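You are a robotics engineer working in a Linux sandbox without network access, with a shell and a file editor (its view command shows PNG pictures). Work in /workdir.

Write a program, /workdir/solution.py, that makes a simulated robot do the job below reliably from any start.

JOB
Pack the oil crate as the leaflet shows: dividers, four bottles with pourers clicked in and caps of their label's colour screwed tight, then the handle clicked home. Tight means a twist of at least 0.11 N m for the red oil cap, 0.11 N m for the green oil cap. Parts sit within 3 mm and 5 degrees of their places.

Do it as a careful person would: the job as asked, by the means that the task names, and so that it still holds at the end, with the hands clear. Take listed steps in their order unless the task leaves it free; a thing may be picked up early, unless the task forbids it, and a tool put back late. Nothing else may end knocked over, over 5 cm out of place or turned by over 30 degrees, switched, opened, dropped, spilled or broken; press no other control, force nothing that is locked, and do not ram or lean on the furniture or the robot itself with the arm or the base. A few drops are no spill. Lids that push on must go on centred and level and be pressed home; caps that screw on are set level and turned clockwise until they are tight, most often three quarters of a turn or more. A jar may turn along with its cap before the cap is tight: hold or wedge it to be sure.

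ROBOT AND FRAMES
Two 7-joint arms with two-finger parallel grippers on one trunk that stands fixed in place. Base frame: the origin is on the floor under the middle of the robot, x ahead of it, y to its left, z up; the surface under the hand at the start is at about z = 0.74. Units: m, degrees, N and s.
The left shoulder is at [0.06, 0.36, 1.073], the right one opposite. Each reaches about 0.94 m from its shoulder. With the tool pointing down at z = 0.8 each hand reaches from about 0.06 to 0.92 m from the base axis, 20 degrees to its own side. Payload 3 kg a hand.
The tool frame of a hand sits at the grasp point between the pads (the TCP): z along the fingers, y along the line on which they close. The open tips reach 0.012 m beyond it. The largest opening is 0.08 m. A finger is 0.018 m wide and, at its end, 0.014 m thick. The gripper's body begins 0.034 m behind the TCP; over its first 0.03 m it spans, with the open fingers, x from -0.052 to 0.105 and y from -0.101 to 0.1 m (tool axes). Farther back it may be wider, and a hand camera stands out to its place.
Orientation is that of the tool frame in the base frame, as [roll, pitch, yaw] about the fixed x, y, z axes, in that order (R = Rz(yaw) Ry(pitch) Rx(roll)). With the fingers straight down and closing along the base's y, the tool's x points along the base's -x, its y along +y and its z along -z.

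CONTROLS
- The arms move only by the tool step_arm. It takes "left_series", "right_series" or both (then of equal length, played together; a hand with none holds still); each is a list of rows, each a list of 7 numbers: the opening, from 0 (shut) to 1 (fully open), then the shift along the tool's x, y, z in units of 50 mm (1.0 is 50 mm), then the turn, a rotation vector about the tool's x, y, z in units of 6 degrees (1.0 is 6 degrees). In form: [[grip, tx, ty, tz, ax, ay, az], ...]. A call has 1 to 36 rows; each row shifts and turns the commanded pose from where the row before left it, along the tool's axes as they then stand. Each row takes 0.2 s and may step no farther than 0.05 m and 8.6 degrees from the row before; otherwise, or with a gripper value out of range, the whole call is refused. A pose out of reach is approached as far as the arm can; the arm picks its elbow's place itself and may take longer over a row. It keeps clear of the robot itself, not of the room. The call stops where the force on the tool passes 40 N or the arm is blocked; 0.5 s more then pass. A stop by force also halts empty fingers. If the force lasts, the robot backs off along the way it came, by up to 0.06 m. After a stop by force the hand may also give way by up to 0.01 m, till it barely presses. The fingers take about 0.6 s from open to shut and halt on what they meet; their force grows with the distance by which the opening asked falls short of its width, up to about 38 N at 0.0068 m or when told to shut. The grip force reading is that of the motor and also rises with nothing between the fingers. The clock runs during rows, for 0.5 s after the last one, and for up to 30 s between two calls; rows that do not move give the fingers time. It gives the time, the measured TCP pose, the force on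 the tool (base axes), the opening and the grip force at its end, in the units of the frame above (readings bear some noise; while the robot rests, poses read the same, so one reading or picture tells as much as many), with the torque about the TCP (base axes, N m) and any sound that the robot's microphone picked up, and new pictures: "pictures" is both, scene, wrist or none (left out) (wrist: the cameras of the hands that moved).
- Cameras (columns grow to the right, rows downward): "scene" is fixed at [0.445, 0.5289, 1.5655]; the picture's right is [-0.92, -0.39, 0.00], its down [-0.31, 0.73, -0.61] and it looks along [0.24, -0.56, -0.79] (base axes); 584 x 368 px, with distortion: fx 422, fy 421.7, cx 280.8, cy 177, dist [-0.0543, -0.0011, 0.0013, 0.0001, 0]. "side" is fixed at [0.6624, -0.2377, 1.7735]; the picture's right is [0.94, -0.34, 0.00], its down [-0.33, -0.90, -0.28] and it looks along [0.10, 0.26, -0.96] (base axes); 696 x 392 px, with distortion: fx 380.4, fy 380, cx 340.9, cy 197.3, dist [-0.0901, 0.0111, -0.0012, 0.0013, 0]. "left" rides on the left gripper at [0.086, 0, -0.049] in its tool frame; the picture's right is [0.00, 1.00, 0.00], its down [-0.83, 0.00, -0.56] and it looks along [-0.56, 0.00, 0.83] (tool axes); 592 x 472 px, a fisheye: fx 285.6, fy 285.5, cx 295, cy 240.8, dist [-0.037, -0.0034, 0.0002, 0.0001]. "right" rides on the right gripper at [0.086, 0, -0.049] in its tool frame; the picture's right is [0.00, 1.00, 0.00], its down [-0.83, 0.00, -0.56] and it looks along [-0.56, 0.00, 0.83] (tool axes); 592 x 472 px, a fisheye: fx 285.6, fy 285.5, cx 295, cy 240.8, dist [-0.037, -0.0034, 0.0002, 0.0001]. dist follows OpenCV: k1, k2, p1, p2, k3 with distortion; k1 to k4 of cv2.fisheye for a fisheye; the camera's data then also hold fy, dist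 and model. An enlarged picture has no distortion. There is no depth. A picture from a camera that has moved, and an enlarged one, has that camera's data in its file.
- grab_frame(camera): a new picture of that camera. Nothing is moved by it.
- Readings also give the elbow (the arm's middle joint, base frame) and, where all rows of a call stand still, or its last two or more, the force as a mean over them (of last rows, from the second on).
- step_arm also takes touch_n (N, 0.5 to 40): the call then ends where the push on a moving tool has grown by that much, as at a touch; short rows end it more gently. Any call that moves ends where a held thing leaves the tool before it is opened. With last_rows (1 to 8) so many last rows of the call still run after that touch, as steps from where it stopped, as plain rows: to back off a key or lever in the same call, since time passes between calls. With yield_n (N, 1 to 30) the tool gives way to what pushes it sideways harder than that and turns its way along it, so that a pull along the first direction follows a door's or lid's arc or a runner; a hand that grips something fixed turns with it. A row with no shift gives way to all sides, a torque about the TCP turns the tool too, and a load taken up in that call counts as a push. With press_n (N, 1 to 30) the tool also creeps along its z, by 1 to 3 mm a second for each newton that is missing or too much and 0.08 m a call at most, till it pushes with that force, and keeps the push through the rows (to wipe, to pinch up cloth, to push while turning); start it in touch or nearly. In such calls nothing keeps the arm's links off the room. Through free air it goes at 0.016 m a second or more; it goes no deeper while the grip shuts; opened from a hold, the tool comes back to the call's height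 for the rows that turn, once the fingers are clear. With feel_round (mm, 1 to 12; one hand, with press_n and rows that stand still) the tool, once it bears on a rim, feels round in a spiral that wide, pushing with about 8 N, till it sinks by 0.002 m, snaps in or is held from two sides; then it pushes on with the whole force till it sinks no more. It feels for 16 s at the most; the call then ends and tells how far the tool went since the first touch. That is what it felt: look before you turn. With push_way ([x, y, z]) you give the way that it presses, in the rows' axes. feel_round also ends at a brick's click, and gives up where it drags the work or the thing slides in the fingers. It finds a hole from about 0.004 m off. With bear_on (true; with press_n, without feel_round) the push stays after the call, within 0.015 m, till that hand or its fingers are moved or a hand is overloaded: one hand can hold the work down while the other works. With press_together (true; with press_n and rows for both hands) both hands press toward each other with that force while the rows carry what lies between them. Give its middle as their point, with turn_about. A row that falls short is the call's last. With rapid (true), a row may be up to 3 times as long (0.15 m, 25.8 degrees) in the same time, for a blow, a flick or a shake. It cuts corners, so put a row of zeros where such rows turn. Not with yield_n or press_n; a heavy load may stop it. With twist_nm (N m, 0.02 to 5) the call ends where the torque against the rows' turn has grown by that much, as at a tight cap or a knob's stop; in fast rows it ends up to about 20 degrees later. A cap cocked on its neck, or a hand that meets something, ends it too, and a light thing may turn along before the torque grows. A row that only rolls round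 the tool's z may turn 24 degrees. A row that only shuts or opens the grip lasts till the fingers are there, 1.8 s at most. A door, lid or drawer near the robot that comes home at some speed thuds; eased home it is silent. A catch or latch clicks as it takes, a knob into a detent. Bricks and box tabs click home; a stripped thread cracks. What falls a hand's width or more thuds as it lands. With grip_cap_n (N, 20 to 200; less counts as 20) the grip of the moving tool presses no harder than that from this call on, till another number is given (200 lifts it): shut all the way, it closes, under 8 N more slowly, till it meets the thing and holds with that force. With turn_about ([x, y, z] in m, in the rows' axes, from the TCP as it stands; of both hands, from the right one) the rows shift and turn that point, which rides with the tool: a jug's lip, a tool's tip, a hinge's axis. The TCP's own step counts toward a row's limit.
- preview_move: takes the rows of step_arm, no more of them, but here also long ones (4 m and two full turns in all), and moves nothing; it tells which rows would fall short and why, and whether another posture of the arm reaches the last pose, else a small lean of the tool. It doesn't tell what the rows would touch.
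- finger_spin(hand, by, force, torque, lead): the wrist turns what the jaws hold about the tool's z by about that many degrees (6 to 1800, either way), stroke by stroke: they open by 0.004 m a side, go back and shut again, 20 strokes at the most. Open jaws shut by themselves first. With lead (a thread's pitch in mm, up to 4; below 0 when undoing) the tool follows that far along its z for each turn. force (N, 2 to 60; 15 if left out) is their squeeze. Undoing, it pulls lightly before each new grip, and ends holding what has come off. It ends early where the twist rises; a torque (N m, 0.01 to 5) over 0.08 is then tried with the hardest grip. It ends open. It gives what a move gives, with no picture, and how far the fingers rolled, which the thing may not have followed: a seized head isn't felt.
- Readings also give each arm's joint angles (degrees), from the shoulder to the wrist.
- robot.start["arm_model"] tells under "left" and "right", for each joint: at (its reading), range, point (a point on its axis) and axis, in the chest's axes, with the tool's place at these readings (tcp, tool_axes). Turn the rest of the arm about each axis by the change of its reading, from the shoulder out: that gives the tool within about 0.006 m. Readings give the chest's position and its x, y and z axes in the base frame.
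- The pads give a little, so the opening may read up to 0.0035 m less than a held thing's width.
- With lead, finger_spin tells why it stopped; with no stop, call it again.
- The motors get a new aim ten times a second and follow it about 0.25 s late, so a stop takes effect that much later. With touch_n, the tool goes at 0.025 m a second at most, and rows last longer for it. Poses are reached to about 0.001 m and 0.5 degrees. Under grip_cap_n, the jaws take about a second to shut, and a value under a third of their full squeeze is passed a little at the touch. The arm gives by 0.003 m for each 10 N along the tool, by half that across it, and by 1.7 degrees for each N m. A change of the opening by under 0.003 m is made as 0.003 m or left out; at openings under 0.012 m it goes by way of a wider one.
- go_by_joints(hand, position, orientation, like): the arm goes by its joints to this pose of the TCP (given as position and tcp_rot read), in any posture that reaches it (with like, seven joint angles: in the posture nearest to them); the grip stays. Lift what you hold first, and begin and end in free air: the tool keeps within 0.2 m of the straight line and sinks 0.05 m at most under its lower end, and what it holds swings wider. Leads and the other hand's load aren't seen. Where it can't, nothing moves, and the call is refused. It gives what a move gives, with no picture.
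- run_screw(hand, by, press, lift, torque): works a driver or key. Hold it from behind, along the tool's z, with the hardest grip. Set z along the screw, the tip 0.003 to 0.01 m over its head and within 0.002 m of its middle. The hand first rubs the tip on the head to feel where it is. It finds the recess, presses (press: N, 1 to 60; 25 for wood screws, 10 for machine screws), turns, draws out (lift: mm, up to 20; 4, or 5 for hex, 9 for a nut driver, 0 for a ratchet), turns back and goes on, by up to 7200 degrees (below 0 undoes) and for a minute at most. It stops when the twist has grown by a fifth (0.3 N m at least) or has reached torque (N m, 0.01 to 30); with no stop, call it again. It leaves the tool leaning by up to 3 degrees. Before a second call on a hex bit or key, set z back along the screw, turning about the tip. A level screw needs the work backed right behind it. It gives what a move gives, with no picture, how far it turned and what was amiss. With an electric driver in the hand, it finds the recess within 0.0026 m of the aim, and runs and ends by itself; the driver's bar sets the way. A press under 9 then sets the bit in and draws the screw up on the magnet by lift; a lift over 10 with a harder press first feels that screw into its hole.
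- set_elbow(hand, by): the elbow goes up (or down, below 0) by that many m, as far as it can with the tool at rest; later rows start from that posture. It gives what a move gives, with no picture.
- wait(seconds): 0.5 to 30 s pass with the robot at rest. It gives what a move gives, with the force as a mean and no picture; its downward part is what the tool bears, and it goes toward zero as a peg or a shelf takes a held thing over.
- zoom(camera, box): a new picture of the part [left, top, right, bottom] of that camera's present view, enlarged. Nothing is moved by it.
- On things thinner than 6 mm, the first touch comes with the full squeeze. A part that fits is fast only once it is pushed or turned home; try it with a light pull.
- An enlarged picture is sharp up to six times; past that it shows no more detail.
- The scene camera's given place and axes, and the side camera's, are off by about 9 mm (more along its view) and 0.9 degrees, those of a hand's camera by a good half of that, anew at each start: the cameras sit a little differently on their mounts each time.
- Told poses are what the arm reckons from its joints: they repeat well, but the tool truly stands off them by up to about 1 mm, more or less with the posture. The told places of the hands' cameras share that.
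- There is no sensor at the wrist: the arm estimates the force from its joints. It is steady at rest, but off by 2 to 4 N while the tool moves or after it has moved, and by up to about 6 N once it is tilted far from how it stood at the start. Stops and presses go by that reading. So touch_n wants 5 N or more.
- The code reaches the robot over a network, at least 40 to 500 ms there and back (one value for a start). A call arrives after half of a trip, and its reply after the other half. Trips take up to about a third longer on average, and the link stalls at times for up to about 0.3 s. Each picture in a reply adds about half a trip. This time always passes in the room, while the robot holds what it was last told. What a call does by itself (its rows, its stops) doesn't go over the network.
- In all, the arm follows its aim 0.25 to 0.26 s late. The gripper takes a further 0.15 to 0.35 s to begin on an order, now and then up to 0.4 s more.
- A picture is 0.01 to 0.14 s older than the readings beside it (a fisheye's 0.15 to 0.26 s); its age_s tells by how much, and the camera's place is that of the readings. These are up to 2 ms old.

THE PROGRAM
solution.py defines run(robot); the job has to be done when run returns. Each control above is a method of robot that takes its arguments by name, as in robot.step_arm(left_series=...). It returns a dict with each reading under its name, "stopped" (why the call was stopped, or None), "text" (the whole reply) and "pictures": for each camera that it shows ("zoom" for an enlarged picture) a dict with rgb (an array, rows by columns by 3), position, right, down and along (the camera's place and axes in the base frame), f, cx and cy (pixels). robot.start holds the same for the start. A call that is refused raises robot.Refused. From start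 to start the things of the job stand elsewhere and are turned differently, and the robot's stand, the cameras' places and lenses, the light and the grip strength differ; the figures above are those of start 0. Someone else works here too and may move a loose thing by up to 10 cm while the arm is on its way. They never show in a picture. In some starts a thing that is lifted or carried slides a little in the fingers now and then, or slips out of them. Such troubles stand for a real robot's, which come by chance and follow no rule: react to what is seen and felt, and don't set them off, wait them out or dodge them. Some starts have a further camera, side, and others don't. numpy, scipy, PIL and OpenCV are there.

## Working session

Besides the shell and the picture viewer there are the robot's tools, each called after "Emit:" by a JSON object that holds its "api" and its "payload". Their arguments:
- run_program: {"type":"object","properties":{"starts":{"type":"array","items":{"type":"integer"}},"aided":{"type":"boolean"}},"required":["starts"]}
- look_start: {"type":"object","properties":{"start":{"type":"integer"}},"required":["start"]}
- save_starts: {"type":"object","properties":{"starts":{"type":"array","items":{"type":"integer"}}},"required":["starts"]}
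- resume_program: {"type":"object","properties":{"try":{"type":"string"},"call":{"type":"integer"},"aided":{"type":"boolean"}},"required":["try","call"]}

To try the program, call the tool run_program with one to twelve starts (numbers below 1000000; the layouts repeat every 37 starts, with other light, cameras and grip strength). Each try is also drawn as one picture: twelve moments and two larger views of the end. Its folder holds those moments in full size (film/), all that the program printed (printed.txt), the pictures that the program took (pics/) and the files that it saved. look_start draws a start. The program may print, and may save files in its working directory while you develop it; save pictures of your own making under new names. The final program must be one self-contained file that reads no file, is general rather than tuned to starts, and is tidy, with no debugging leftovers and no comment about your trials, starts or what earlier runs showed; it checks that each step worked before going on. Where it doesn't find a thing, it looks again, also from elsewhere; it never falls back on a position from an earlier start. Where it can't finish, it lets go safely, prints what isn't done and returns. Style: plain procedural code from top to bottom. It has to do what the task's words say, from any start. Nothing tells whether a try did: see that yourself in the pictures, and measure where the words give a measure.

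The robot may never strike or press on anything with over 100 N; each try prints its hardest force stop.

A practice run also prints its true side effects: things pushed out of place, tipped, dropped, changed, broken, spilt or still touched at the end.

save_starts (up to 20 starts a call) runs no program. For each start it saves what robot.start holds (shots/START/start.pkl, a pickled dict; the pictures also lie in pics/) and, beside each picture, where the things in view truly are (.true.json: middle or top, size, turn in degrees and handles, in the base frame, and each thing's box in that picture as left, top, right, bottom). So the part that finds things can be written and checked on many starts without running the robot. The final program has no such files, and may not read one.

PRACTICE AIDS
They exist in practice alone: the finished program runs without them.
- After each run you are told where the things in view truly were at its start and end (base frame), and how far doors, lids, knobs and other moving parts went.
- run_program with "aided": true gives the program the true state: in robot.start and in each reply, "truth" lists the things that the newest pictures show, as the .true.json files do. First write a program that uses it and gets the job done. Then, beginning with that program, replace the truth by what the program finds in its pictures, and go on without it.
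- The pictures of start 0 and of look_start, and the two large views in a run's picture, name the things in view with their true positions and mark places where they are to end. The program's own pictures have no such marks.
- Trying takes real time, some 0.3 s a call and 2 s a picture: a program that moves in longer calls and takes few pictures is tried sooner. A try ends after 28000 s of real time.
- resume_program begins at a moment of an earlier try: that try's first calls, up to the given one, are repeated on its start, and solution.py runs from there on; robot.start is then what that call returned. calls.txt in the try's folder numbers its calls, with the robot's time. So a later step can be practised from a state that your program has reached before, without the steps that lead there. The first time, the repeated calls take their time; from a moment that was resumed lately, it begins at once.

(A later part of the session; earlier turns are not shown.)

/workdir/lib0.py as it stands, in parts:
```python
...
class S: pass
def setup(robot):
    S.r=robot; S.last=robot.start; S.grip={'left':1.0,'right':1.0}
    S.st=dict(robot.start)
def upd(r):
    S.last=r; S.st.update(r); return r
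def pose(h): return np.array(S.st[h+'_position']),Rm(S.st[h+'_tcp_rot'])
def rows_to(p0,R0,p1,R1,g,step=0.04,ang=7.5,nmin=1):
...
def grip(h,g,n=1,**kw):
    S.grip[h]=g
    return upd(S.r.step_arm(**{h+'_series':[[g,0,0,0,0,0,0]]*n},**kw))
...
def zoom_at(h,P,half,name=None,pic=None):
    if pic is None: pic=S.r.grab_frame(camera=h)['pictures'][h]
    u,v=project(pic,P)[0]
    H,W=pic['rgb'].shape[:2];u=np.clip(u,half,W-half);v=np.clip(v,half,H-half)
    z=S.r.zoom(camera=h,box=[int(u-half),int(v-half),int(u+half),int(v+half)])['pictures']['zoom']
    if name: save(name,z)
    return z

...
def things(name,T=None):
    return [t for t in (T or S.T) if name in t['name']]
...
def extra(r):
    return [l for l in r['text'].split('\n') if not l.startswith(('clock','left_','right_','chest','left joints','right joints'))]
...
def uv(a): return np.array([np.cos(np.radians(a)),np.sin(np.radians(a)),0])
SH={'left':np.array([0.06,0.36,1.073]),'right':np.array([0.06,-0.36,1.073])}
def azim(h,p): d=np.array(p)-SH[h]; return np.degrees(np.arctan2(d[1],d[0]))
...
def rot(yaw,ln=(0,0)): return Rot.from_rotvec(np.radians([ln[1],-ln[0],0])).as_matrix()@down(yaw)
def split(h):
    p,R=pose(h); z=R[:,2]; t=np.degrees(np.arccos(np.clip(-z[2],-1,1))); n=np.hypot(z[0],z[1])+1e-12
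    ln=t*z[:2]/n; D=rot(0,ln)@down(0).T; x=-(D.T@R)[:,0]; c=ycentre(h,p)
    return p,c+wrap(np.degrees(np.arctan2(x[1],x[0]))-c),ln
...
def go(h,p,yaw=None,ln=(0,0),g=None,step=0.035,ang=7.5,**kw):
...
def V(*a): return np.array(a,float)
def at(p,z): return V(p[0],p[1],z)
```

```bash
cd /workdir; cat runs/013_start20/printed.txt | cut -c1-170
```

```text
touch t 768.0 [0.6248, 0.0169, 0.9273] [180.0, 0.0, -113.4] F [-0.8, -0.7, 0.8] T [0.04, -0.39, -0.13] w 0.0128 37.7 ["stopped in row 9 (right hand): the force on the too
 push t 769.3 [0.624, 0.0162, 0.9271] [-179.9, 0.2, -113.3] F [-0.5, -1.0, 2.7] T [0.09, -0.37, -0.14] w 0.0128 37.1 []
 push t 770.2 [0.6242, 0.0166, 0.927] [-179.9, 0.0, -113.3] F [-1.7, -2.2, 6.6] T [0.03, -0.31, -0.15] w 0.0128 37.4 []
 push t 771.0 [0.6244, 0.0169, 0.9269] [-179.9, 0.1, -113.3] F [-2.1, -2.1, 10.1] T [0.12, -0.36, -0.12] w 0.0128 36.8 []
 push t 771.8 [0.6244, 0.0168, 0.9269] [-179.8, 0.2, -113.3] F [-2.3, -1.8, 13.0] T [0.03, -0.33, -0.11] w 0.0128 36.6 []
 push t 772.6 [0.6251, 0.0169, 0.926] [-179.8, 0.3, -113.3] F [-1.6, -1.2, 15.2] T [-0.03, -0.35, -0.1] w 0.0125 36.9 []
 push t 773.5 [0.6258, 0.0174, 0.9253] [-179.7, 0.3, -113.3] F [-0.8, -1.5, 16.3] T [0.0, -0.3, -0.11] w 0.0125 37.3 []
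 push t 774.3 [0.6254, 0.0176, 0.9244] [-179.6, 0.4, -113.3] F [0.0, -1.1, 18.5] T [0.01, -0.29, -0.08] w 0.0125 37.0 []
 push t 775.1 [0.6246, 0.0172, 0.9236] [-179.6, 0.4, -113.3] F [-5.8, -3.2, 21.3] T [0.06, -0.29, -0.05] w 0.0125 36.8 ['heard: snap']
 push t 775.9 [0.6247, 0.0173, 0.9235] [-179.6, 0.4, -113.3] F [-5.9, -4.8, 24.6] T [0.03, -0.27, -0.07] w 0.0125 37.1 []
 push t 776.8 [0.6248, 0.0175, 0.9235] [-179.6, 0.5, -113.3] F [-7.0, -5.6, 27.9] T [0.04, -0.26, -0.06] w 0.0125 37.7 []
 push t 777.6 [0.625, 0.0176, 0.9234] [-179.5, 0.6, -113.3] F [-8.3, -6.5, 31.5] T [0.06, -0.24, -0.09] w 0.0125 36.7 []
 push t 778.4 [0.6251, 0.0177, 0.9233] [-179.4, 0.7, -113.3] F [-7.7, -5.3, 34.5] T [0.03, -0.25, -0.07] w 0.0125 36.9 []
press t 781.0 [0.6252, 0.0177, 0.9232] [-179.5, 0.7, -113.3] F [-5.9, -4.1, 29.0] T [0.05, -0.28, -0.05] w 0.0125 36.9 []
open t 783.1 [0.6244, 0.0174, 0.9233] [-179.4, 0.7, -113.3] F [0.1, -0.9, 0.2] T [0.01, -0.29, -0.07] w 0.0317 0.0 []
```

```bash
cd /workdir; cat > exp6.py <<'E'
def path(h,p,yaw,ln,n=None):
    p0,y0,l0=split(h); p=np.array(p,float); ln=np.array(ln,float)
    need=int(max(1,np.ceil(np.linalg.norm(p-p0)/0.045),np.ceil(np.hypot(yaw-y0,np.linalg.norm(ln-l0))/8.0)))
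    if n is None:return need
    rows=[];pp,RR=pose(h)
    for t in np.arange(1,n+1)/n:
        q,Q=p0+(p-p0)*t,rot(y0+(yaw-y0)*t,l0+(ln-l0)*t)
        rows+=rows_to(pp,RR,q,Q,S.grip[h],1,90);pp,RR=q,Q
    return rows+[[S.grip[h],0,0,0,0,0,0]]*2
VIEWS=[(0.66,0.02,1.03,-75,(0,0)),(0.60,0.0,1.03,0,(-15,0)),(0.80,0,1.03,0,(12,0)),(0.70,-0.04,1.03,80,(0,-15)),(0.76,0,1.03,170,(0,0))]
def run(robot):
    setup(robot); S.T=robot.start['truth'];out={'views':[],'truth':S.T,'close':[]}
    for x,dy,z,yaw,ln in VIEWS:
        G={'left':([x,0.18+dy,z],-yaw,(ln[0],ln[1])),'right':([x,-0.32-dy,z],yaw,(ln[0],-ln[1]))}
        n=max(path(h,*g) for h,g in G.items())
        r=upd(robot.step_arm(**{h+'_series':path(h,*g,n) for h,g in G.items()},pictures='wrist'))
        print(r['clock'],r['stopped'],r['left_position'],r['right_position'],r['left_joint angles'][6],r['right_joint angles'][6],extra(r))
        for h in G: out['views'].append((h,r['pictures'][h],r[h+'_position'],r[h+'_tcp_rot']))
    S.T=r['truth']+S.T
    c=V(*things('gift')[0]['centre'])
    h=min(SH,key=lambda h:np.linalg.norm(SH[h]-c));o='left' if h=='right' else 'right'
    go(o,SH[o]+[0.4,0,0.03],0)
    y=azim(h,c);go(h,at(c,1.03)+uv(y)*0.0,y);go(h,at(c,0.93)+uv(y)*0.0,y);grip(h,1,2)
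    pic=robot.grab_frame(camera=h)['pictures'][h]
    out['close'].append((h,pic,zoom_at(h,at(c,0.8),130,None,pic),zoom_at(h,pose(h)[0],170,None,pic),S.st[h+'_position'],S.st[h+'_tcp_rot']))
    pickle.dump(out,open('survey.pkl','wb'))
E
cat lib0.py exp6.py > solution.py
```

```text
(no output)
```

Emit:
{"api": "run_program", "payload": {"starts": [0,1,2,3,4,6,7,8,9,10,11,12], "aided": true}}

```text
start 0: the program ran to its end; ended at 31 s after 12 calls; force stops 0; side effects: none; picture: runs/014_start0/film.png
truly, at the start (base frame, m): oil gift crate middle [0.769, 0.006, 0.773], turned 13.0 degrees; slotted divider middle [0.845, 0.235, 0.773], turned -90.0 degrees; slotted divider middle [0.89, 0.235, 0.773], turned -90.0 degrees; sesame oil bottle middle [0.794, 0.297, 0.809], turned -57.0 degrees; sesame oil bottle middle [0.782, -0.293, 0.809], turned -61.0 degrees; perilla oil bottle middle [0.796, 0.209, 0.809], turned 26.0 degrees; perilla oil bottle middle [0.768, -0.216, 0.809], turned -88.0 degrees; oil pourer middle [0.697, 0.311, 0.756], turned 63.0 degrees; red oil cap middle [0.731, 0.143, 0.76], turned -2.0 degrees; oil pourer middle [0.669, -0.283, 0.756], turned 30.0 degrees; red oil cap middle [0.687, -0.187, 0.76], turned 29.0 degrees; oil pourer middle [0.606, 0.212, 0.751], turned 109.0 degrees; green oil cap middle [0.647, 0.305, 0.76], turned -5.0 degrees; oil pourer middle [0.698, -0.24, 0.756], turned -88.0 degrees; green oil cap middle [0.696, -0.347, 0.76], turned 168.0 degrees; crate handle middle [0.879, -0.263, 0.825], turned -88.0 degrees
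truly, at the end (base frame, m): oil gift crate middle [0.769, 0.006, 0.773], turned 13.0 degrees; slotted divider middle [0.845, 0.235, 0.773], turned -90.0 degrees; slotted divider middle [0.89, 0.235, 0.773], turned -90.0 degrees; sesame oil bottle middle [0.794, 0.297, 0.809], turned -57.0 degrees; sesame oil bottle middle [0.782, -0.293, 0.809], turned -61.0 degrees; perilla oil bottle middle [0.796, 0.209, 0.809], turned 26.0 degrees; perilla oil bottle middle [0.768, -0.216, 0.809], turned -88.0 degrees; oil pourer middle [0.697, 0.311, 0.756], turned 63.0 degrees; red oil cap middle [0.731, 0.143, 0.76], turned -2.0 degrees; oil pourer middle [0.669, -0.283, 0.756], turned 30.0 degrees; red oil cap middle [0.687, -0.187, 0.76], turned 29.0 degrees; oil pourer middle [0.606, 0.212, 0.751], turned 109.0 degrees; green oil cap middle [0.647, 0.305, 0.76], turned -5.0 degrees; oil pourer middle [0.698, -0.24, 0.756], turned -88.0 degrees; green oil cap middle [0.696, -0.347, 0.76], turned 168.0 degrees; crate handle middle [0.879, -0.263, 0.825], turned -88.0 degrees
3.1 None [0.6599, 0.2001, 1.0298] [0.6605, -0.3399, 1.0294] 91.8 76.0 []
6.5 None [0.6005, 0.1805, 1.0303] [0.5995, -0.3195, 1.0297] 18.4 4.1 []
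8.9 None [0.7996, 0.1801, 1.0309] [0.8001, -0.3203, 1.0293] 20.4 4.1 []
12.6 None [0.7002, 0.1394, 1.0298] [0.7002, -0.2796, 1.03] -61.8 -80.5 []
16.4 None [0.7593, 0.1807, 1.03] [0.7596, -0.32, 1.0298] -142.2 -158.5 []

start 1: the program ran to its end; ended at 27 s after 12 calls; force stops 0; side effects: none; picture: runs/014_start1/film.png
truly, at the start (base frame, m): oil gift crate middle [0.775, -0.036, 0.773], turned 8.0 degrees; slotted divider middle [0.845, 0.235, 0.773], turned -90.0 degrees; slotted divider middle [0.89, 0.235, 0.773], turned -90.0 degrees; sesame oil bottle middle [0.791, 0.284, 0.809], turned -55.0 degrees; sesame oil bottle middle [0.806, -0.286, 0.809], turned 61.0 degrees; perilla oil bottle middle [0.792, 0.179, 0.809], turned 33.0 degrees; perilla oil bottle middle [0.801, -0.182, 0.809], turned 46.0 degrees; oil pourer middle [0.7, 0.263, 0.756], turned -90.0 degrees; red oil cap middle [0.654, 0.2, 0.76], turned 135.0 degrees; oil pourer middle [0.695, -0.287, 0.756], turned -89.0 degrees; red oil cap middle [0.663, -0.175, 0.76], turned -89.0 degrees; oil pourer middle [0.719, 0.182, 0.756], turned -169.0 degrees; green oil cap middle [0.603, 0.269, 0.755], turned -14.0 degrees; oil pourer middle [0.694, -0.231, 0.756], turned -89.0 degrees; green oil cap middle [0.811, -0.42, 0.755], turned 86.0 degrees; crate handle middle [0.875, -0.254, 0.825], turned -89.0 degrees
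truly, at the end (base frame, m): oil gift crate middle [0.775, -0.036, 0.773], turned 8.0 degrees; slotted divider middle [0.845, 0.235, 0.773], turned -90.0 degrees; slotted divider middle [0.89, 0.235, 0.773], turned -90.0 degrees; sesame oil bottle middle [0.791, 0.284, 0.809], turned -55.0 degrees; sesame oil bottle middle [0.806, -0.286, 0.809], turned 61.0 degrees; perilla oil bottle middle [0.792, 0.179, 0.809], turned 33.0 degrees; perilla oil bottle middle [0.801, -0.182, 0.809], turned 46.0 degrees; oil pourer middle [0.7, 0.263, 0.756], turned -90.0 degrees; red oil cap middle [0.654, 0.2, 0.76], turned 135.0 degrees; oil pourer middle [0.695, -0.287, 0.756], turned -89.0 degrees; red oil cap middle [0.663, -0.175, 0.76], turned -89.0 degrees; oil pourer middle [0.719, 0.182, 0.756], turned -169.0 degrees; green oil cap middle [0.603, 0.269, 0.755], turned -14.0 degrees; oil pourer middle [0.694, -0.231, 0.756], turned -89.0 degrees; green oil cap middle [0.811, -0.42, 0.755], turned 86.0 degrees; crate handle middle [0.875, -0.254, 0.825], turned -89.0 degrees
3.0 None [0.6599, 0.1999, 1.0298] [0.6601, -0.3398, 1.0303] 90.0 76.4 []
6.0 None [0.5998, 0.1802, 1.0301] [0.6001, -0.3209, 1.0302] 16.8 3.4 []
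8.1 None [0.8004, 0.1803, 1.0298] [0.7995, -0.3197, 1.0299] 17.3 4.4 []
11.4 None [0.7001, 0.1397, 1.0299] [0.7001, -0.28, 1.0294] -65.3 -80.4 []
14.8 None [0.7604, 0.1798, 1.0301] [0.7602, -0.32, 1.0298] -145.6 -158.8 []

start 2: the program ran to its end; ended at 28 s after 12 calls; force stops 0; side effects: none; picture: runs/014_start2/film.png
truly, at the start (base frame, m): oil gift crate middle [0.705, -0.045, 0.773], turned -74.0 degrees; slotted divider middle [0.795, 0.218, 0.773], turned -87.0 degrees; slotted divider middle [0.84, 0.22, 0.773], turned -87.0 degrees; sesame oil bottle middle [0.726, 0.226, 0.809], turned -109.0 degrees; sesame oil bottle middle [0.755, -0.36, 0.809], turned -39.0 degrees; perilla oil bottle middle [0.7, 0.143, 0.809], turned 128.0 degrees; perilla oil bottle middle [0.744, -0.24, 0.809], turned -90.0 degrees; oil pourer middle [0.584, 0.316, 0.756], turned 117.0 degrees; red oil cap middle [0.625, 0.123, 0.76], turned -87.0 degrees; oil pourer middle [0.687, -0.376, 0.756], turned 102.0 degrees; red oil cap middle [0.66, -0.245, 0.76], turned -128.0 degrees; oil pourer middle [0.604, 0.187, 0.756], turned -63.0 degrees; green oil cap middle [0.649, 0.291, 0.76], turned -167.0 degrees; oil pourer middle [0.648, -0.39, 0.756], turned 174.0 degrees; green oil cap middle [0.678, -0.472, 0.755], turned -168.0 degrees; crate handle middle [0.83, -0.325, 0.825], turned -90.0 degrees
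truly, at the end (base frame, m): oil gift crate middle [0.705, -0.045, 0.773], turned -74.0 degrees; slotted divider middle [0.795, 0.218, 0.773], turned -87.0 degrees; slotted divider middle [0.84, 0.22, 0.773], turned -87.0 degrees; sesame oil bottle middle [0.726, 0.226, 0.809], turned -109.0 degrees; sesame oil bottle middle [0.755, -0.36, 0.809], turned -39.0 degrees; perilla oil bottle middle [0.7, 0.143, 0.809], turned 128.0 degrees; perilla oil bottle middle [0.744, -0.24, 0.809], turned -90.0 degrees; oil pourer middle [0.584, 0.316, 0.756], turned 117.0 degrees; red oil cap middle [0.625, 0.123, 0.76], turned -87.0 degrees; oil pourer middle [0.687, -0.376, 0.756], turned 102.0 degrees; red oil cap middle [0.66, -0.245, 0.76], turned -128.0 degrees; oil pourer middle [0.604, 0.187, 0.756], turned -63.0 degrees; green oil cap middle [0.649, 0.291, 0.76], turned -167.0 degrees; oil pourer middle [0.648, -0.39, 0.756], turned 174.0 degrees; green oil cap middle [0.678, -0.472, 0.755], turned -168.0 degrees; crate handle middle [0.83, -0.325, 0.825], turned -90.0 degrees
3.0 None [0.6601, 0.1998, 1.0297] [0.6601, -0.3404, 1.0298] 89.9 77.3 []
6.2 None [0.6001, 0.1801, 1.0298] [0.6, -0.3201, 1.0299] 16.9 4.5 []
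8.3 None [0.8001, 0.1794, 1.0298] [0.799, -0.3205, 1.0307] 17.3 6.5 []
11.7 None [0.7003, 0.1394, 1.0301] [0.7007, -0.279, 1.0299] -65.5 -78.4 []
15.2 None [0.7599, 0.1807, 1.0295] [0.7598, -0.3203, 1.0295] -145.4 -156.3 []

start 3: the program ran to its end; ended at 29 s after 12 calls; force stops 0; side effects: none; picture: runs/014_start3/film.png
truly, at the start (base frame, m): oil gift crate middle [0.579, -0.15, 0.773], turned 176.0 degrees; slotted divider middle [0.698, 0.113, 0.773], turned -91.0 degrees; slotted divider middle [0.743, 0.112, 0.773], turned -91.0 degrees; sesame oil bottle middle [0.624, 0.164, 0.809], turned -91.0 degrees; sesame oil bottle middle [0.62, -0.425, 0.809], turned -90.0 degrees; perilla oil bottle middle [0.641, 0.075, 0.809], turned 124.0 degrees; perilla oil bottle middle [0.587, -0.308, 0.809], turned -49.0 degrees; oil pourer middle [0.524, 0.168, 0.756], turned -14.0 degrees; red oil cap middle [0.456, 0.113, 0.755], turned 100.0 degrees; oil pourer middle [0.587, -0.374, 0.756], turned -10.0 degrees; red oil cap middle [0.515, -0.321, 0.76], turned 82.0 degrees; oil pourer middle [0.454, 0.04, 0.751], turned 80.0 degrees; green oil cap middle [0.61, 0.282, 0.755], turned -60.0 degrees; oil pourer middle [0.527, -0.39, 0.756], turned 35.0 degrees; green oil cap middle [0.552, -0.462, 0.76], turned -169.0 degrees; crate handle middle [0.73, -0.375, 0.825], turned -90.0 degrees
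truly, at the end (base frame, m): oil gift crate middle [0.579, -0.15, 0.773], turned 176.0 degrees; slotted divider middle [0.698, 0.113, 0.773], turned -91.0 degrees; slotted divider middle [0.743, 0.112, 0.773], turned -91.0 degrees; sesame oil bottle middle [0.624, 0.164, 0.809], turned -91.0 degrees; sesame oil bottle middle [0.62, -0.425, 0.809], turned -90.0 degrees; perilla oil bottle middle [0.641, 0.075, 0.809], turned 124.0 degrees; perilla oil bottle middle [0.587, -0.308, 0.809], turned -49.0 degrees; oil pourer middle [0.524, 0.168, 0.756], turned -14.0 degrees; red oil cap middle [0.456, 0.113, 0.755], turned 100.0 degrees; oil pourer middle [0.587, -0.374, 0.756], turned -10.0 degrees; red oil cap middle [0.515, -0.321, 0.76], turned 82.0 degrees; oil pourer middle [0.454, 0.04, 0.751], turned 80.0 degrees; green oil cap middle [0.61, 0.282, 0.755], turned -60.0 degrees; oil pourer middle [0.527, -0.39, 0.756], turned 35.0 degrees; green oil cap middle [0.552, -0.462, 0.76], turned -169.0 degrees; crate handle middle [0.73, -0.375, 0.825], turned -90.0 degrees
3.0 None [0.6598, 0.2003, 1.0298] [0.6598, -0.3395, 1.0301] 88.5 78.0 []
6.3 None [0.6004, 0.1792, 1.0297] [0.5999, -0.3206, 1.0307] 16.0 4.5 []
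8.5 None [0.7996, 0.1798, 1.0308] [0.7998, -0.32, 1.0291] 15.6 6.5 []
11.9 None [0.6999, 0.1402, 1.0297] [0.7003, -0.2799, 1.0308] -67.2 -78.4 []
15.5 None [0.7601, 0.1795, 1.0299] [0.7598, -0.32, 1.0295] -147.1 -155.6 []

start 4: the program ran to its end; ended at 32 s after 12 calls; force stops 0; side effects: none; picture: runs/014_start4/film.png
truly, at the start (base frame, m): oil gift crate middle [0.633, 0.044, 0.773], turned 124.0 degrees; slotted divider middle [0.695, 0.285, 0.773], turned -90.0 degrees; slotted divider middle [0.74, 0.285, 0.773], turned -90.0 degrees; sesame oil bottle middle [0.646, 0.31, 0.809], turned 94.0 degrees; sesame oil bottle middle [0.603, -0.271, 0.809], turned -91.0 degrees; perilla oil bottle middle [0.588, 0.21, 0.809], turned -28.0 degrees; perilla oil bottle middle [0.618, -0.14, 0.809], turned 92.0 degrees; oil pourer middle [0.539, 0.432, 0.751], turned -157.0 degrees; red oil cap middle [0.516, 0.223, 0.76], turned -102.0 degrees; oil pourer middle [0.533, -0.247, 0.756], turned -91.0 degrees; red oil cap middle [0.511, -0.177, 0.76], turned -134.0 degrees; oil pourer middle [0.452, 0.236, 0.751], turned 53.0 degrees; green oil cap middle [0.505, 0.33, 0.76], turned 169.0 degrees; oil pourer middle [0.564, -0.181, 0.756], turned 153.0 degrees; green oil cap middle [0.472, -0.363, 0.755], turned -43.0 degrees; crate handle middle [0.714, -0.224, 0.825], turned -91.0 degrees
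truly, at the end (base frame, m): oil gift crate middle [0.633, 0.044, 0.773], turned 124.0 degrees; slotted divider middle [0.695, 0.285, 0.773], turned -90.0 degrees; slotted divider middle [0.74, 0.285, 0.773], turned -90.0 degrees; sesame oil bottle middle [0.646, 0.31, 0.809], turned 94.0 degrees; sesame oil bottle middle [0.603, -0.271, 0.809], turned -91.0 degrees; perilla oil bottle middle [0.588, 0.21, 0.809], turned -28.0 degrees; perilla oil bottle middle [0.618, -0.14, 0.809], turned 92.0 degrees; oil pourer middle [0.539, 0.432, 0.751], turned -157.0 degrees; red oil cap middle [0.516, 0.223, 0.76], turned -102.0 degrees; oil pourer middle [0.533, -0.247, 0.756], turned -91.0 degrees; red oil cap middle [0.511, -0.177, 0.76], turned -134.0 degrees; oil pourer middle [0.452, 0.236, 0.751], turned 53.0 degrees; green oil cap middle [0.505, 0.33, 0.76], turned 169.0 degrees; oil pourer middle [0.564, -0.181, 0.756], turned 153.0 degrees; green oil cap middle [0.472, -0.363, 0.755], turned -43.0 degrees; crate handle middle [0.714, -0.224, 0.825], turned -91.0 degrees
3.1 None [0.6595, 0.1999, 1.0297] [0.6601, -0.34, 1.0294] 91.1 77.2 []
6.7 None [0.5999, 0.18, 1.0296] [0.6005, -0.3198, 1.0303] 17.7 4.3 []
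9.3 None [0.8004, 0.1817, 1.0305] [0.7998, -0.3208, 1.0294] 19.1 6.0 []
13.1 None [0.6998, 0.1399, 1.029] [0.7003, -0.2798, 1.0302] -63.7 -79.4 []
17.0 None [0.7601, 0.1792, 1.0309] [0.7596, -0.3206, 1.0298] -143.5 -157.5 []

start 6: the program ran to its end; ended at 33 s after 12 calls; force stops 0; side effects: none; picture: runs/014_start6/film.png
truly, at the start (base frame, m): oil gift crate middle [0.732, -0.173, 0.773], turned 56.0 degrees; slotted divider middle [0.795, 0.085, 0.773], turned -90.0 degrees; slotted divider middle [0.84, 0.085, 0.773], turned -90.0 degrees; sesame oil bottle middle [0.745, 0.148, 0.809], turned 28.0 degrees; sesame oil bottle middle [0.738, -0.484, 0.809], turned -169.0 degrees; perilla oil bottle middle [0.688, 0.012, 0.809], turned -120.0 degrees; perilla oil bottle middle [0.733, -0.368, 0.809], turned 162.0 degrees; oil pourer middle [0.621, 0.137, 0.756], turned 25.0 degrees; red oil cap middle [0.601, 0.053, 0.76], turned -144.0 degrees; oil pourer middle [0.729, -0.427, 0.756], turned 178.0 degrees; red oil cap middle [0.649, -0.358, 0.76], turned -6.0 degrees; oil pourer middle [0.537, -0.022, 0.75], turned -138.0 degrees; green oil cap middle [0.595, 0.192, 0.76], turned -128.0 degrees; oil pourer middle [0.662, -0.451, 0.756], turned 132.0 degrees; green oil cap middle [0.559, -0.336, 0.755], turned 142.0 degrees; crate handle middle [0.833, -0.436, 0.825], turned -92.0 degrees
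truly, at the end (base frame, m): oil gift crate middle [0.732, -0.173, 0.773], turned 56.0 degrees; slotted divider middle [0.795, 0.085, 0.773], turned -90.0 degrees; slotted divider middle [0.84, 0.085, 0.773], turned -90.0 degrees; sesame oil bottle middle [0.745, 0.148, 0.809], turned 28.0 degrees; sesame oil bottle middle [0.738, -0.484, 0.809], turned -169.0 degrees; perilla oil bottle middle [0.688, 0.012, 0.809], turned -120.0 degrees; perilla oil bottle middle [0.733, -0.368, 0.809], turned 162.0 degrees; oil pourer middle [0.621, 0.137, 0.756], turned 25.0 degrees; red oil cap middle [0.601, 0.053, 0.76], turned -144.0 degrees; oil pourer middle [0.729, -0.427, 0.756], turned 178.0 degrees; red oil cap middle [0.649, -0.358, 0.76], turned -6.0 degrees; oil pourer middle [0.537, -0.022, 0.75], turned -138.0 degrees; green oil cap middle [0.595, 0.192, 0.76], turned -128.0 degrees; oil pourer middle [0.662, -0.451, 0.756], turned 132.0 degrees; green oil cap middle [0.559, -0.336, 0.755], turned 142.0 degrees; crate handle middle [0.833, -0.436, 0.825], turned -92.0 degrees
3.2 None [0.6597, 0.1999, 1.0301] [0.6601, -0.3397, 1.0297] 95.9 77.7 []
6.8 None [0.5999, 0.18, 1.0308] [0.6001, -0.3203, 1.0303] 23.0 4.8 []
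9.5 None [0.8, 0.1802, 1.0303] [0.8002, -0.319, 1.029] 27.2 6.2 []
13.3 None [0.6998, 0.1399, 1.0298] [0.6996, -0.2805, 1.0302] -51.4 -78.6 []
17.4 None [0.7602, 0.1805, 1.0306] [0.7598, -0.3194, 1.0299] -135.9 -156.1 []

start 7: the program ran to its end; ended at 28 s after 12 calls; force stops 0; side effects: none; picture: runs/014_start7/film.png
truly, at the start (base frame, m): oil gift crate middle [0.645, -0.146, 0.773], turned 91.0 degrees; slotted divider middle [0.678, 0.146, 0.773], turned -87.0 degrees; slotted divider middle [0.723, 0.148, 0.773], turned -87.0 degrees; sesame oil bottle middle [0.6, 0.178, 0.809], turned -127.0 degrees; sesame oil bottle middle [0.627, -0.435, 0.809], turned 127.0 degrees; perilla oil bottle middle [0.637, 0.1, 0.809], turned -176.0 degrees; perilla oil bottle middle [0.657, -0.332, 0.809], turned -118.0 degrees; oil pourer middle [0.494, -0.01, 0.751], turned 49.0 degrees; red oil cap middle [0.478, 0.051, 0.76], turned -105.0 degrees; oil pourer middle [0.55, -0.403, 0.756], turned -90.0 degrees; red oil cap middle [0.52, -0.29, 0.76], turned -90.0 degrees; oil pourer middle [0.534, 0.111, 0.756], turned -87.0 degrees; green oil cap middle [0.485, 0.161, 0.76], turned 55.0 degrees; oil pourer middle [0.564, -0.29, 0.756], turned -106.0 degrees; green oil cap middle [0.501, -0.375, 0.76], turned 25.0 degrees; crate handle middle [0.73, -0.375, 0.825], turned -90.0 degrees
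truly, at the end (base frame, m): oil gift crate middle [0.645, -0.146, 0.773], turned 91.0 degrees; slotted divider middle [0.678, 0.146, 0.773], turned -87.0 degrees; slotted divider middle [0.723, 0.148, 0.773], turned -87.0 degrees; sesame oil bottle middle [0.6, 0.178, 0.809], turned -127.0 degrees; sesame oil bottle middle [0.627, -0.435, 0.809], turned 127.0 degrees; perilla oil bottle middle [0.637, 0.1, 0.809], turned -176.0 degrees; perilla oil bottle middle [0.657, -0.332, 0.809], turned -118.0 degrees; oil pourer middle [0.494, -0.01, 0.751], turned 49.0 degrees; red oil cap middle [0.478, 0.051, 0.76], turned -105.0 degrees; oil pourer middle [0.55, -0.403, 0.756], turned -90.0 degrees; red oil cap middle [0.52, -0.29, 0.76], turned -90.0 degrees; oil pourer middle [0.534, 0.111, 0.756], turned -87.0 degrees; green oil cap middle [0.485, 0.161, 0.76], turned 55.0 degrees; oil pourer middle [0.564, -0.29, 0.756], turned -106.0 degrees; green oil cap middle [0.501, -0.375, 0.76], turned 25.0 degrees; crate handle middle [0.73, -0.375, 0.825], turned -90.0 degrees
3.0 None [0.6601, 0.2001, 1.0299] [0.6605, -0.3397, 1.0297] 88.8 76.9 []
6.1 None [0.5998, 0.18, 1.0299] [0.5998, -0.3205, 1.03] 16.3 4.2 []
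8.4 None [0.7992, 0.18, 1.0303] [0.7999, -0.3201, 1.03] 16.4 5.4 []
11.7 None [0.7007, 0.1396, 1.0293] [0.7002, -0.2801, 1.0299] -66.6 -79.2 []
15.2 None [0.7598, 0.1802, 1.0297] [0.7599, -0.3194, 1.0297] -146.8 -157.3 []

start 8: the program ran to its end; ended at 28 s after 12 calls; force stops 0; side effects: none; picture: runs/014_start8/film.png
truly, at the start (base frame, m): oil gift crate middle [0.701, -0.122, 0.773], turned -71.0 degrees; slotted divider middle [0.795, 0.135, 0.773], turned -90.0 degrees; slotted divider middle [0.84, 0.135, 0.773], turned -90.0 degrees; sesame oil bottle middle [0.717, 0.2, 0.809], turned -54.0 degrees; sesame oil bottle middle [0.648, -0.39, 0.809], turned 106.0 degrees; perilla oil bottle middle [0.726, 0.059, 0.809], turned -177.0 degrees; perilla oil bottle middle [0.723, -0.295, 0.809], turned -114.0 degrees; oil pourer middle [0.626, 0.166, 0.756], turned -36.0 degrees; red oil cap middle [0.554, 0.045, 0.755], turned 115.0 degrees; oil pourer middle [0.719, -0.358, 0.756], turned -13.0 degrees; red oil cap middle [0.625, -0.276, 0.76], turned -87.0 degrees; oil pourer middle [0.622, 0.103, 0.756], turned 28.0 degrees; green oil cap middle [0.729, 0.281, 0.755], turned 23.0 degrees; oil pourer middle [0.662, -0.321, 0.756], turned -57.0 degrees; green oil cap middle [0.56, -0.521, 0.755], turned 32.0 degrees; crate handle middle [0.83, -0.375, 0.825], turned -90.0 degrees
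truly, at the end (base frame, m): oil gift crate middle [0.701, -0.122, 0.773], turned -71.0 degrees; slotted divider middle [0.795, 0.135, 0.773], turned -90.0 degrees; slotted divider middle [0.84, 0.135, 0.773], turned -90.0 degrees; sesame oil bottle middle [0.717, 0.2, 0.809], turned -54.0 degrees; sesame oil bottle middle [0.648, -0.39, 0.809], turned 106.0 degrees; perilla oil bottle middle [0.726, 0.059, 0.809], turned -177.0 degrees; perilla oil bottle middle [0.723, -0.295, 0.809], turned -114.0 degrees; oil pourer middle [0.626, 0.166, 0.756], turned -36.0 degrees; red oil cap middle [0.554, 0.045, 0.755], turned 115.0 degrees; oil pourer middle [0.719, -0.358, 0.756], turned -13.0 degrees; red oil cap middle [0.625, -0.276, 0.76], turned -87.0 degrees; oil pourer middle [0.622, 0.103, 0.756], turned 28.0 degrees; green oil cap middle [0.729, 0.281, 0.755], turned 23.0 degrees; oil pourer middle [0.662, -0.321, 0.756], turned -57.0 degrees; green oil cap middle [0.56, -0.521, 0.755], turned 32.0 degrees; crate handle middle [0.83, -0.375, 0.825], turned -90.0 degrees
3.0 None [0.6599, 0.1998, 1.0295] [0.6596, -0.3398, 1.0298] 89.5 77.2 []
6.1 None [0.6001, 0.1798, 1.0303] [0.6002, -0.3203, 1.0299] 16.6 4.8 []
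8.2 None [0.8, 0.1802, 1.0308] [0.8005, -0.319, 1.0298] 16.9 6.3 []
11.5 None [0.6996, 0.1402, 1.0298] [0.6993, -0.2803, 1.0297] -66.1 -79.1 []
14.9 None [0.7599, 0.1803, 1.03] [0.7609, -0.3204, 1.0297] -146.4 -156.3 []

start 9: the program ran to its end; ended at 34 s after 12 calls; force stops 0; side effects: none; picture: runs/014_start9/film.png
truly, at the start (base frame, m): oil gift crate middle [0.764, 0.02, 0.773], turned -60.0 degrees; slotted divider middle [0.841, 0.279, 0.773], turned -88.0 degrees; slotted divider middle [0.886, 0.28, 0.773], turned -88.0 degrees; sesame oil bottle middle [0.779, 0.314, 0.809], turned 141.0 degrees; sesame oil bottle middle [0.77, -0.275, 0.809], turned -90.0 degrees; perilla oil bottle middle [0.795, 0.227, 0.809], turned -118.0 degrees; perilla oil bottle middle [0.754, -0.141, 0.809], turned 152.0 degrees; oil pourer middle [0.642, 0.43, 0.751], turned 68.0 degrees; red oil cap middle [0.715, 0.212, 0.76], turned -38.0 degrees; oil pourer middle [0.685, -0.266, 0.756], turned -60.0 degrees; red oil cap middle [0.769, -0.211, 0.76], turned -24.0 degrees; oil pourer middle [0.632, 0.244, 0.756], turned -92.0 degrees; green oil cap middle [0.698, 0.301, 0.76], turned 10.0 degrees; oil pourer middle [0.7, -0.197, 0.756], turned -90.0 degrees; green oil cap middle [0.605, -0.087, 0.755], turned -1.0 degrees; crate handle middle [0.88, -0.225, 0.825], turned -90.0 degrees
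truly, at the end (base frame, m): oil gift crate middle [0.764, 0.02, 0.773], turned -60.0 degrees; slotted divider middle [0.841, 0.279, 0.773], turned -88.0 degrees; slotted divider middle [0.886, 0.28, 0.773], turned -88.0 degrees; sesame oil bottle middle [0.779, 0.314, 0.809], turned 141.0 degrees; sesame oil bottle middle [0.77, -0.275, 0.809], turned -90.0 degrees; perilla oil bottle middle [0.795, 0.227, 0.809], turned -118.0 degrees; perilla oil bottle middle [0.754, -0.141, 0.809], turned 152.0 degrees; oil pourer middle [0.642, 0.43, 0.751], turned 68.0 degrees; red oil cap middle [0.715, 0.212, 0.76], turned -38.0 degrees; oil pourer middle [0.685, -0.266, 0.756], turned -60.0 degrees; red oil cap middle [0.769, -0.211, 0.76], turned -24.0 degrees; oil pourer middle [0.632, 0.244, 0.756], turned -92.0 degrees; green oil cap middle [0.698, 0.301, 0.76], turned 10.0 degrees; oil pourer middle [0.7, -0.197, 0.756], turned -90.0 degrees; green oil cap middle [0.605, -0.087, 0.755], turned -1.0 degrees; crate handle middle [0.88, -0.225, 0.825], turned -90.0 degrees
3.2 None [0.6601, 0.2002, 1.0299] [0.6603, -0.3393, 1.0298] 91.4 77.1 []
7.0 None [0.6, 0.1804, 1.0306] [0.5999, -0.3205, 1.0305] 17.7 4.2 []
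9.7 None [0.8, 0.1802, 1.0293] [0.7992, -0.3192, 1.03] 19.5 4.7 []
13.7 None [0.7, 0.14, 1.0299] [0.7009, -0.2799, 1.03] -63.0 -79.2 []
17.9 None [0.7602, 0.1798, 1.0302] [0.7598, -0.32, 1.0297] -143.1 -157.7 []

start 10: the program ran to its end; ended at 31 s after 12 calls; force stops 0; side effects: none; picture: runs/014_start10/film.png
truly, at the start (base frame, m): oil gift crate middle [0.775, -0.072, 0.773], turned 10.0 degrees; slotted divider middle [0.795, 0.185, 0.773], turned -90.0 degrees; slotted divider middle [0.84, 0.185, 0.773], turned -90.0 degrees; sesame oil bottle middle [0.732, 0.2, 0.809], turned -171.0 degrees; sesame oil bottle middle [0.622, -0.151, 0.804], turned -167.0 degrees; perilla oil bottle middle [0.741, 0.098, 0.809], turned -1.0 degrees; perilla oil bottle middle [0.745, -0.352, 0.809], turned 68.0 degrees; oil pourer middle [0.573, 0.039, 0.751], turned 100.0 degrees; red oil cap middle [0.664, 0.078, 0.76], turned 161.0 degrees; oil pourer middle [0.68, -0.365, 0.756], turned -12.0 degrees; red oil cap middle [0.661, -0.259, 0.76], turned -113.0 degrees; oil pourer middle [0.531, 0.145, 0.75], turned -95.0 degrees; green oil cap middle [0.668, 0.259, 0.76], turned 65.0 degrees; oil pourer middle [0.738, -0.259, 0.756], turned 87.0 degrees; green oil cap middle [0.6, -0.447, 0.76], turned -156.0 degrees; crate handle middle [0.833, -0.346, 0.825], turned -89.0 degrees
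truly, at the end (base frame, m): oil gift crate middle [0.775, -0.072, 0.773], turned 10.0 degrees; slotted divider middle [0.795, 0.185, 0.773], turned -90.0 degrees; slotted divider middle [0.84, 0.185, 0.773], turned -90.0 degrees; sesame oil bottle middle [0.732, 0.2, 0.809], turned -171.0 degrees; sesame oil bottle middle [0.622, -0.151, 0.804], turned -167.0 degrees; perilla oil bottle middle [0.741, 0.098, 0.809], turned -1.0 degrees; perilla oil bottle middle [0.745, -0.352, 0.809], turned 68.0 degrees; oil pourer middle [0.573, 0.039, 0.751], turned 100.0 degrees; red oil cap middle [0.664, 0.078, 0.76], turned 161.0 degrees; oil pourer middle [0.68, -0.365, 0.756], turned -12.0 degrees; red oil cap middle [0.661, -0.259, 0.76], turned -113.0 degrees; oil pourer middle [0.531, 0.145, 0.75], turned -95.0 degrees; green oil cap middle [0.668, 0.259, 0.76], turned 65.0 degrees; oil pourer middle [0.738, -0.259, 0.756], turned 87.0 degrees; green oil cap middle [0.6, -0.447, 0.76], turned -156.0 degrees; crate handle middle [0.833, -0.346, 0.825], turned -89.0 degrees
3.1 None [0.66, 0.1999, 1.0301] [0.6599, -0.3403, 1.03] 89.2 76.4 []
6.6 None [0.5997, 0.1798, 1.0301] [0.6002, -0.3194, 1.0299] 16.1 4.3 []
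9.1 None [0.8005, 0.1806, 1.0285] [0.7998, -0.3201, 1.0302] 16.2 4.6 []
12.7 None [0.7006, 0.1396, 1.0302] [0.7003, -0.28, 1.0305] -66.3 -80.3 []
16.6 None [0.7597, 0.1804, 1.0306] [0.7593, -0.3199, 1.0294] -146.6 -158.5 []

start 11: the program ran to its end; ended at 30 s after 12 calls; force stops 0; side effects: none; picture: runs/014_start11/film.png
truly, at the start (base frame, m): oil gift crate middle [0.793, -0.088, 0.773], turned -161.0 degrees; slotted divider middle [0.845, 0.185, 0.773], turned -90.0 degrees; slotted divider middle [0.89, 0.185, 0.773], turned -90.0 degrees; sesame oil bottle middle [0.789, 0.281, 0.809], turned -48.0 degrees; sesame oil bottle middle [0.686, -0.313, 0.809], turned 178.0 degrees; perilla oil bottle middle [0.801, 0.195, 0.809], turned -172.0 degrees; perilla oil bottle middle [0.757, -0.25, 0.809], turned 73.0 degrees; oil pourer middle [0.623, 0.328, 0.751], turned -127.0 degrees; red oil cap middle [0.644, 0.102, 0.76], turned -130.0 degrees; oil pourer middle [0.689, -0.257, 0.756], turned -31.0 degrees; red oil cap middle [0.661, -0.065, 0.755], turned 128.0 degrees; oil pourer middle [0.651, 0.193, 0.756], turned -132.0 degrees; green oil cap middle [0.67, 0.27, 0.76], turned -90.0 degrees; oil pourer middle [0.742, -0.331, 0.756], turned 147.0 degrees; green oil cap middle [0.652, -0.416, 0.76], turned -92.0 degrees; crate handle middle [0.865, -0.339, 0.825], turned -92.0 degrees
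truly, at the end (base frame, m): oil gift crate middle [0.793, -0.088, 0.773], turned -161.0 degrees; slotted divider middle [0.845, 0.185, 0.773], turned -90.0 degrees; slotted divider middle [0.89, 0.185, 0.773], turned -90.0 degrees; sesame oil bottle middle [0.789, 0.281, 0.809], turned -48.0 degrees; sesame oil bottle middle [0.686, -0.313, 0.809], turned 178.0 degrees; perilla oil bottle middle [0.801, 0.195, 0.809], turned -172.0 degrees; perilla oil bottle middle [0.757, -0.25, 0.809], turned 73.0 degrees; oil pourer middle [0.623, 0.328, 0.751], turned -127.0 degrees; red oil cap middle [0.644, 0.102, 0.76], turned -130.0 degrees; oil pourer middle [0.689, -0.257, 0.756], turned -31.0 degrees; red oil cap middle [0.661, -0.065, 0.755], turned 128.0 degrees; oil pourer middle [0.651, 0.193, 0.756], turned -132.0 degrees; green oil cap middle [0.67, 0.27, 0.76], turned -90.0 degrees; oil pourer middle [0.742, -0.331, 0.756], turned 147.0 degrees; green oil cap middle [0.652, -0.416, 0.76], turned -92.0 degrees; crate handle middle [0.865, -0.339, 0.825], turned -92.0 degrees
3.1 None [0.6598, 0.2001, 1.0303] [0.6597, -0.3407, 1.0302] 90.1 77.7 []
6.4 None [0.6001, 0.1803, 1.0305] [0.5997, -0.3194, 1.0295] 16.9 4.6 []
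8.7 None [0.7998, 0.1787, 1.0288] [0.7998, -0.3204, 1.0294] 17.5 6.6 []
12.2 None [0.7003, 0.1404, 1.0298] [0.7004, -0.2798, 1.03] -65.8 -78.4 []
15.9 None [0.7599, 0.1806, 1.03] [0.7601, -0.3202, 1.0298] -145.4 -155.8 []

start 12: the program ran to its end; ended at 30 s after 12 calls; force stops 0; side effects: none; picture: runs/014_start12/film.png
truly, at the start (base frame, m): oil gift crate middle [0.705, -0.019, 0.773], turned -17.0 degrees; slotted divider middle [0.846, 0.23, 0.773], turned -90.0 degrees; slotted divider middle [0.891, 0.23, 0.773], turned -90.0 degrees; sesame oil bottle middle [0.752, 0.303, 0.809], turned -10.0 degrees; sesame oil bottle middle [0.764, -0.316, 0.809], turned -89.0 degrees; perilla oil bottle middle [0.772, 0.167, 0.809], turned 98.0 degrees; perilla oil bottle middle [0.79, -0.179, 0.809], turned -108.0 degrees; oil pourer middle [0.674, 0.286, 0.756], turned -72.0 degrees; red oil cap middle [0.598, 0.136, 0.755], turned -1.0 degrees; oil pourer middle [0.683, -0.238, 0.756], turned -140.0 degrees; red oil cap middle [0.662, -0.183, 0.76], turned -89.0 degrees; oil pourer middle [0.646, 0.231, 0.756], turned -39.0 degrees; green oil cap middle [0.603, 0.297, 0.755], turned -22.0 degrees; oil pourer middle [0.777, -0.241, 0.756], turned 86.0 degrees; green oil cap middle [0.692, -0.36, 0.76], turned -121.0 degrees; crate handle middle [0.873, -0.265, 0.825], turned -89.0 degrees
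truly, at the end (base frame, m): oil gift crate middle [0.705, -0.019, 0.773], turned -17.0 degrees; slotted divider middle [0.846, 0.23, 0.773], turned -90.0 degrees; slotted divider middle [0.891, 0.23, 0.773], turned -90.0 degrees; sesame oil bottle middle [0.752, 0.303, 0.809], turned -10.0 degrees; sesame oil bottle middle [0.764, -0.316, 0.809], turned -89.0 degrees; perilla oil bottle middle [0.772, 0.167, 0.809], turned 98.0 degrees; perilla oil bottle middle [0.79, -0.179, 0.809], turned -108.0 degrees; oil pourer middle [0.674, 0.286, 0.756], turned -72.0 degrees; red oil cap middle [0.598, 0.136, 0.755], turned -1.0 degrees; oil pourer middle [0.683, -0.238, 0.756], turned -140.0 degrees; red oil cap middle [0.662, -0.183, 0.76], turned -89.0 degrees; oil pourer middle [0.646, 0.231, 0.756], turned -39.0 degrees; green oil cap middle [0.603, 0.297, 0.755], turned -22.0 degrees; oil pourer middle [0.777, -0.241, 0.756], turned 86.0 degrees; green oil cap middle [0.692, -0.36, 0.76], turned -121.0 degrees; crate handle middle [0.873, -0.265, 0.825], turned -89.0 degrees
3.1 None [0.6604, 0.2, 1.0296] [0.6603, -0.3399, 1.0298] 90.0 76.1 []
6.5 None [0.5991, 0.1796, 1.0297] [0.5998, -0.3201, 1.0306] 16.6 3.7 []
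8.8 None [0.8003, 0.1812, 1.0305] [0.7998, -0.3192, 1.0301] 17.9 3.9 []
12.4 None [0.7004, 0.1401, 1.0299] [0.6999, -0.2802, 1.0304] -65.3 -80.8 []
16.1 None [0.7598, 0.18, 1.0293] [0.7605, -0.3203, 1.0295] -145.3 -159.1 []
```

```bash
cd /workdir; cat runs/014_start0/printed.txt | cut -c1-250;  ls -l --time-style=full-iso runs/014*/solution.py runs/014*/survey.pkl | awk '{print $7,$9}'; df -h /workdir | tail -1
```

```text
3.1 None [0.6599, 0.2001, 1.0298] [0.6605, -0.3399, 1.0294] 91.8 76.0 []
6.5 None [0.6005, 0.1805, 1.0303] [0.5995, -0.3195, 1.0297] 18.4 4.1 []
8.9 None [0.7996, 0.1801, 1.0309] [0.8001, -0.3203, 1.0293] 20.4 4.1 []
12.6 None [0.7002, 0.1394, 1.0298] [0.7002, -0.2796, 1.03] -61.8 -80.5 []
16.4 None [0.7593, 0.1807, 1.03] [0.7596, -0.32, 1.0298] -142.2 -158.5 []
23:57:19.577985119 runs/014_start0/solution.py
23:57:49.412396135 runs/014_start0/survey.pkl
23:56:55.576454218 runs/014_start1/solution.py
23:57:24.796397241 runs/014_start1/survey.pkl
23:56:56.609952817 runs/014_start10/solution.py
23:57:28.208397087 runs/014_start10/survey.pkl
23:56:50.904486896 runs/014_start11/solution.py
23:57:20.068397453 runs/014_start11/survey.pkl
23:56:56.438468304 runs/014_start12/solution.py
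23:57:26.360397170 runs/014_start12/survey.pkl
23:57:46.860669899 runs/014_start2/solution.py
23:58:14.228395021 runs/014_start2/survey.pkl
23:57:24.082879464 runs/014_start3/solution.py
23:57:51.804396028 runs/014_start3/survey.pkl
23:57:42.823699558 runs/014_start4/solution.py
23:58:10.076395207 runs/014_start4/survey.pkl
23:57:25.585497825 runs/014_start6/solution.py
23:57:56.656395810 runs/014_start6/survey.pkl
23:57:54.188526000 runs/014_start7/solution.py
23:58:19.592394780 runs/014_start7/survey.pkl
23:57:25.754791238 runs/014_start8/solution.py
23:57:54.264395917 runs/014_start8/survey.pkl
23:57:52.926959132 runs/014_start9/solution.py
23:58:20.040394760 runs/014_start9/survey.pkl
/dev/vda        252G  2.1G   80G   3% /
```

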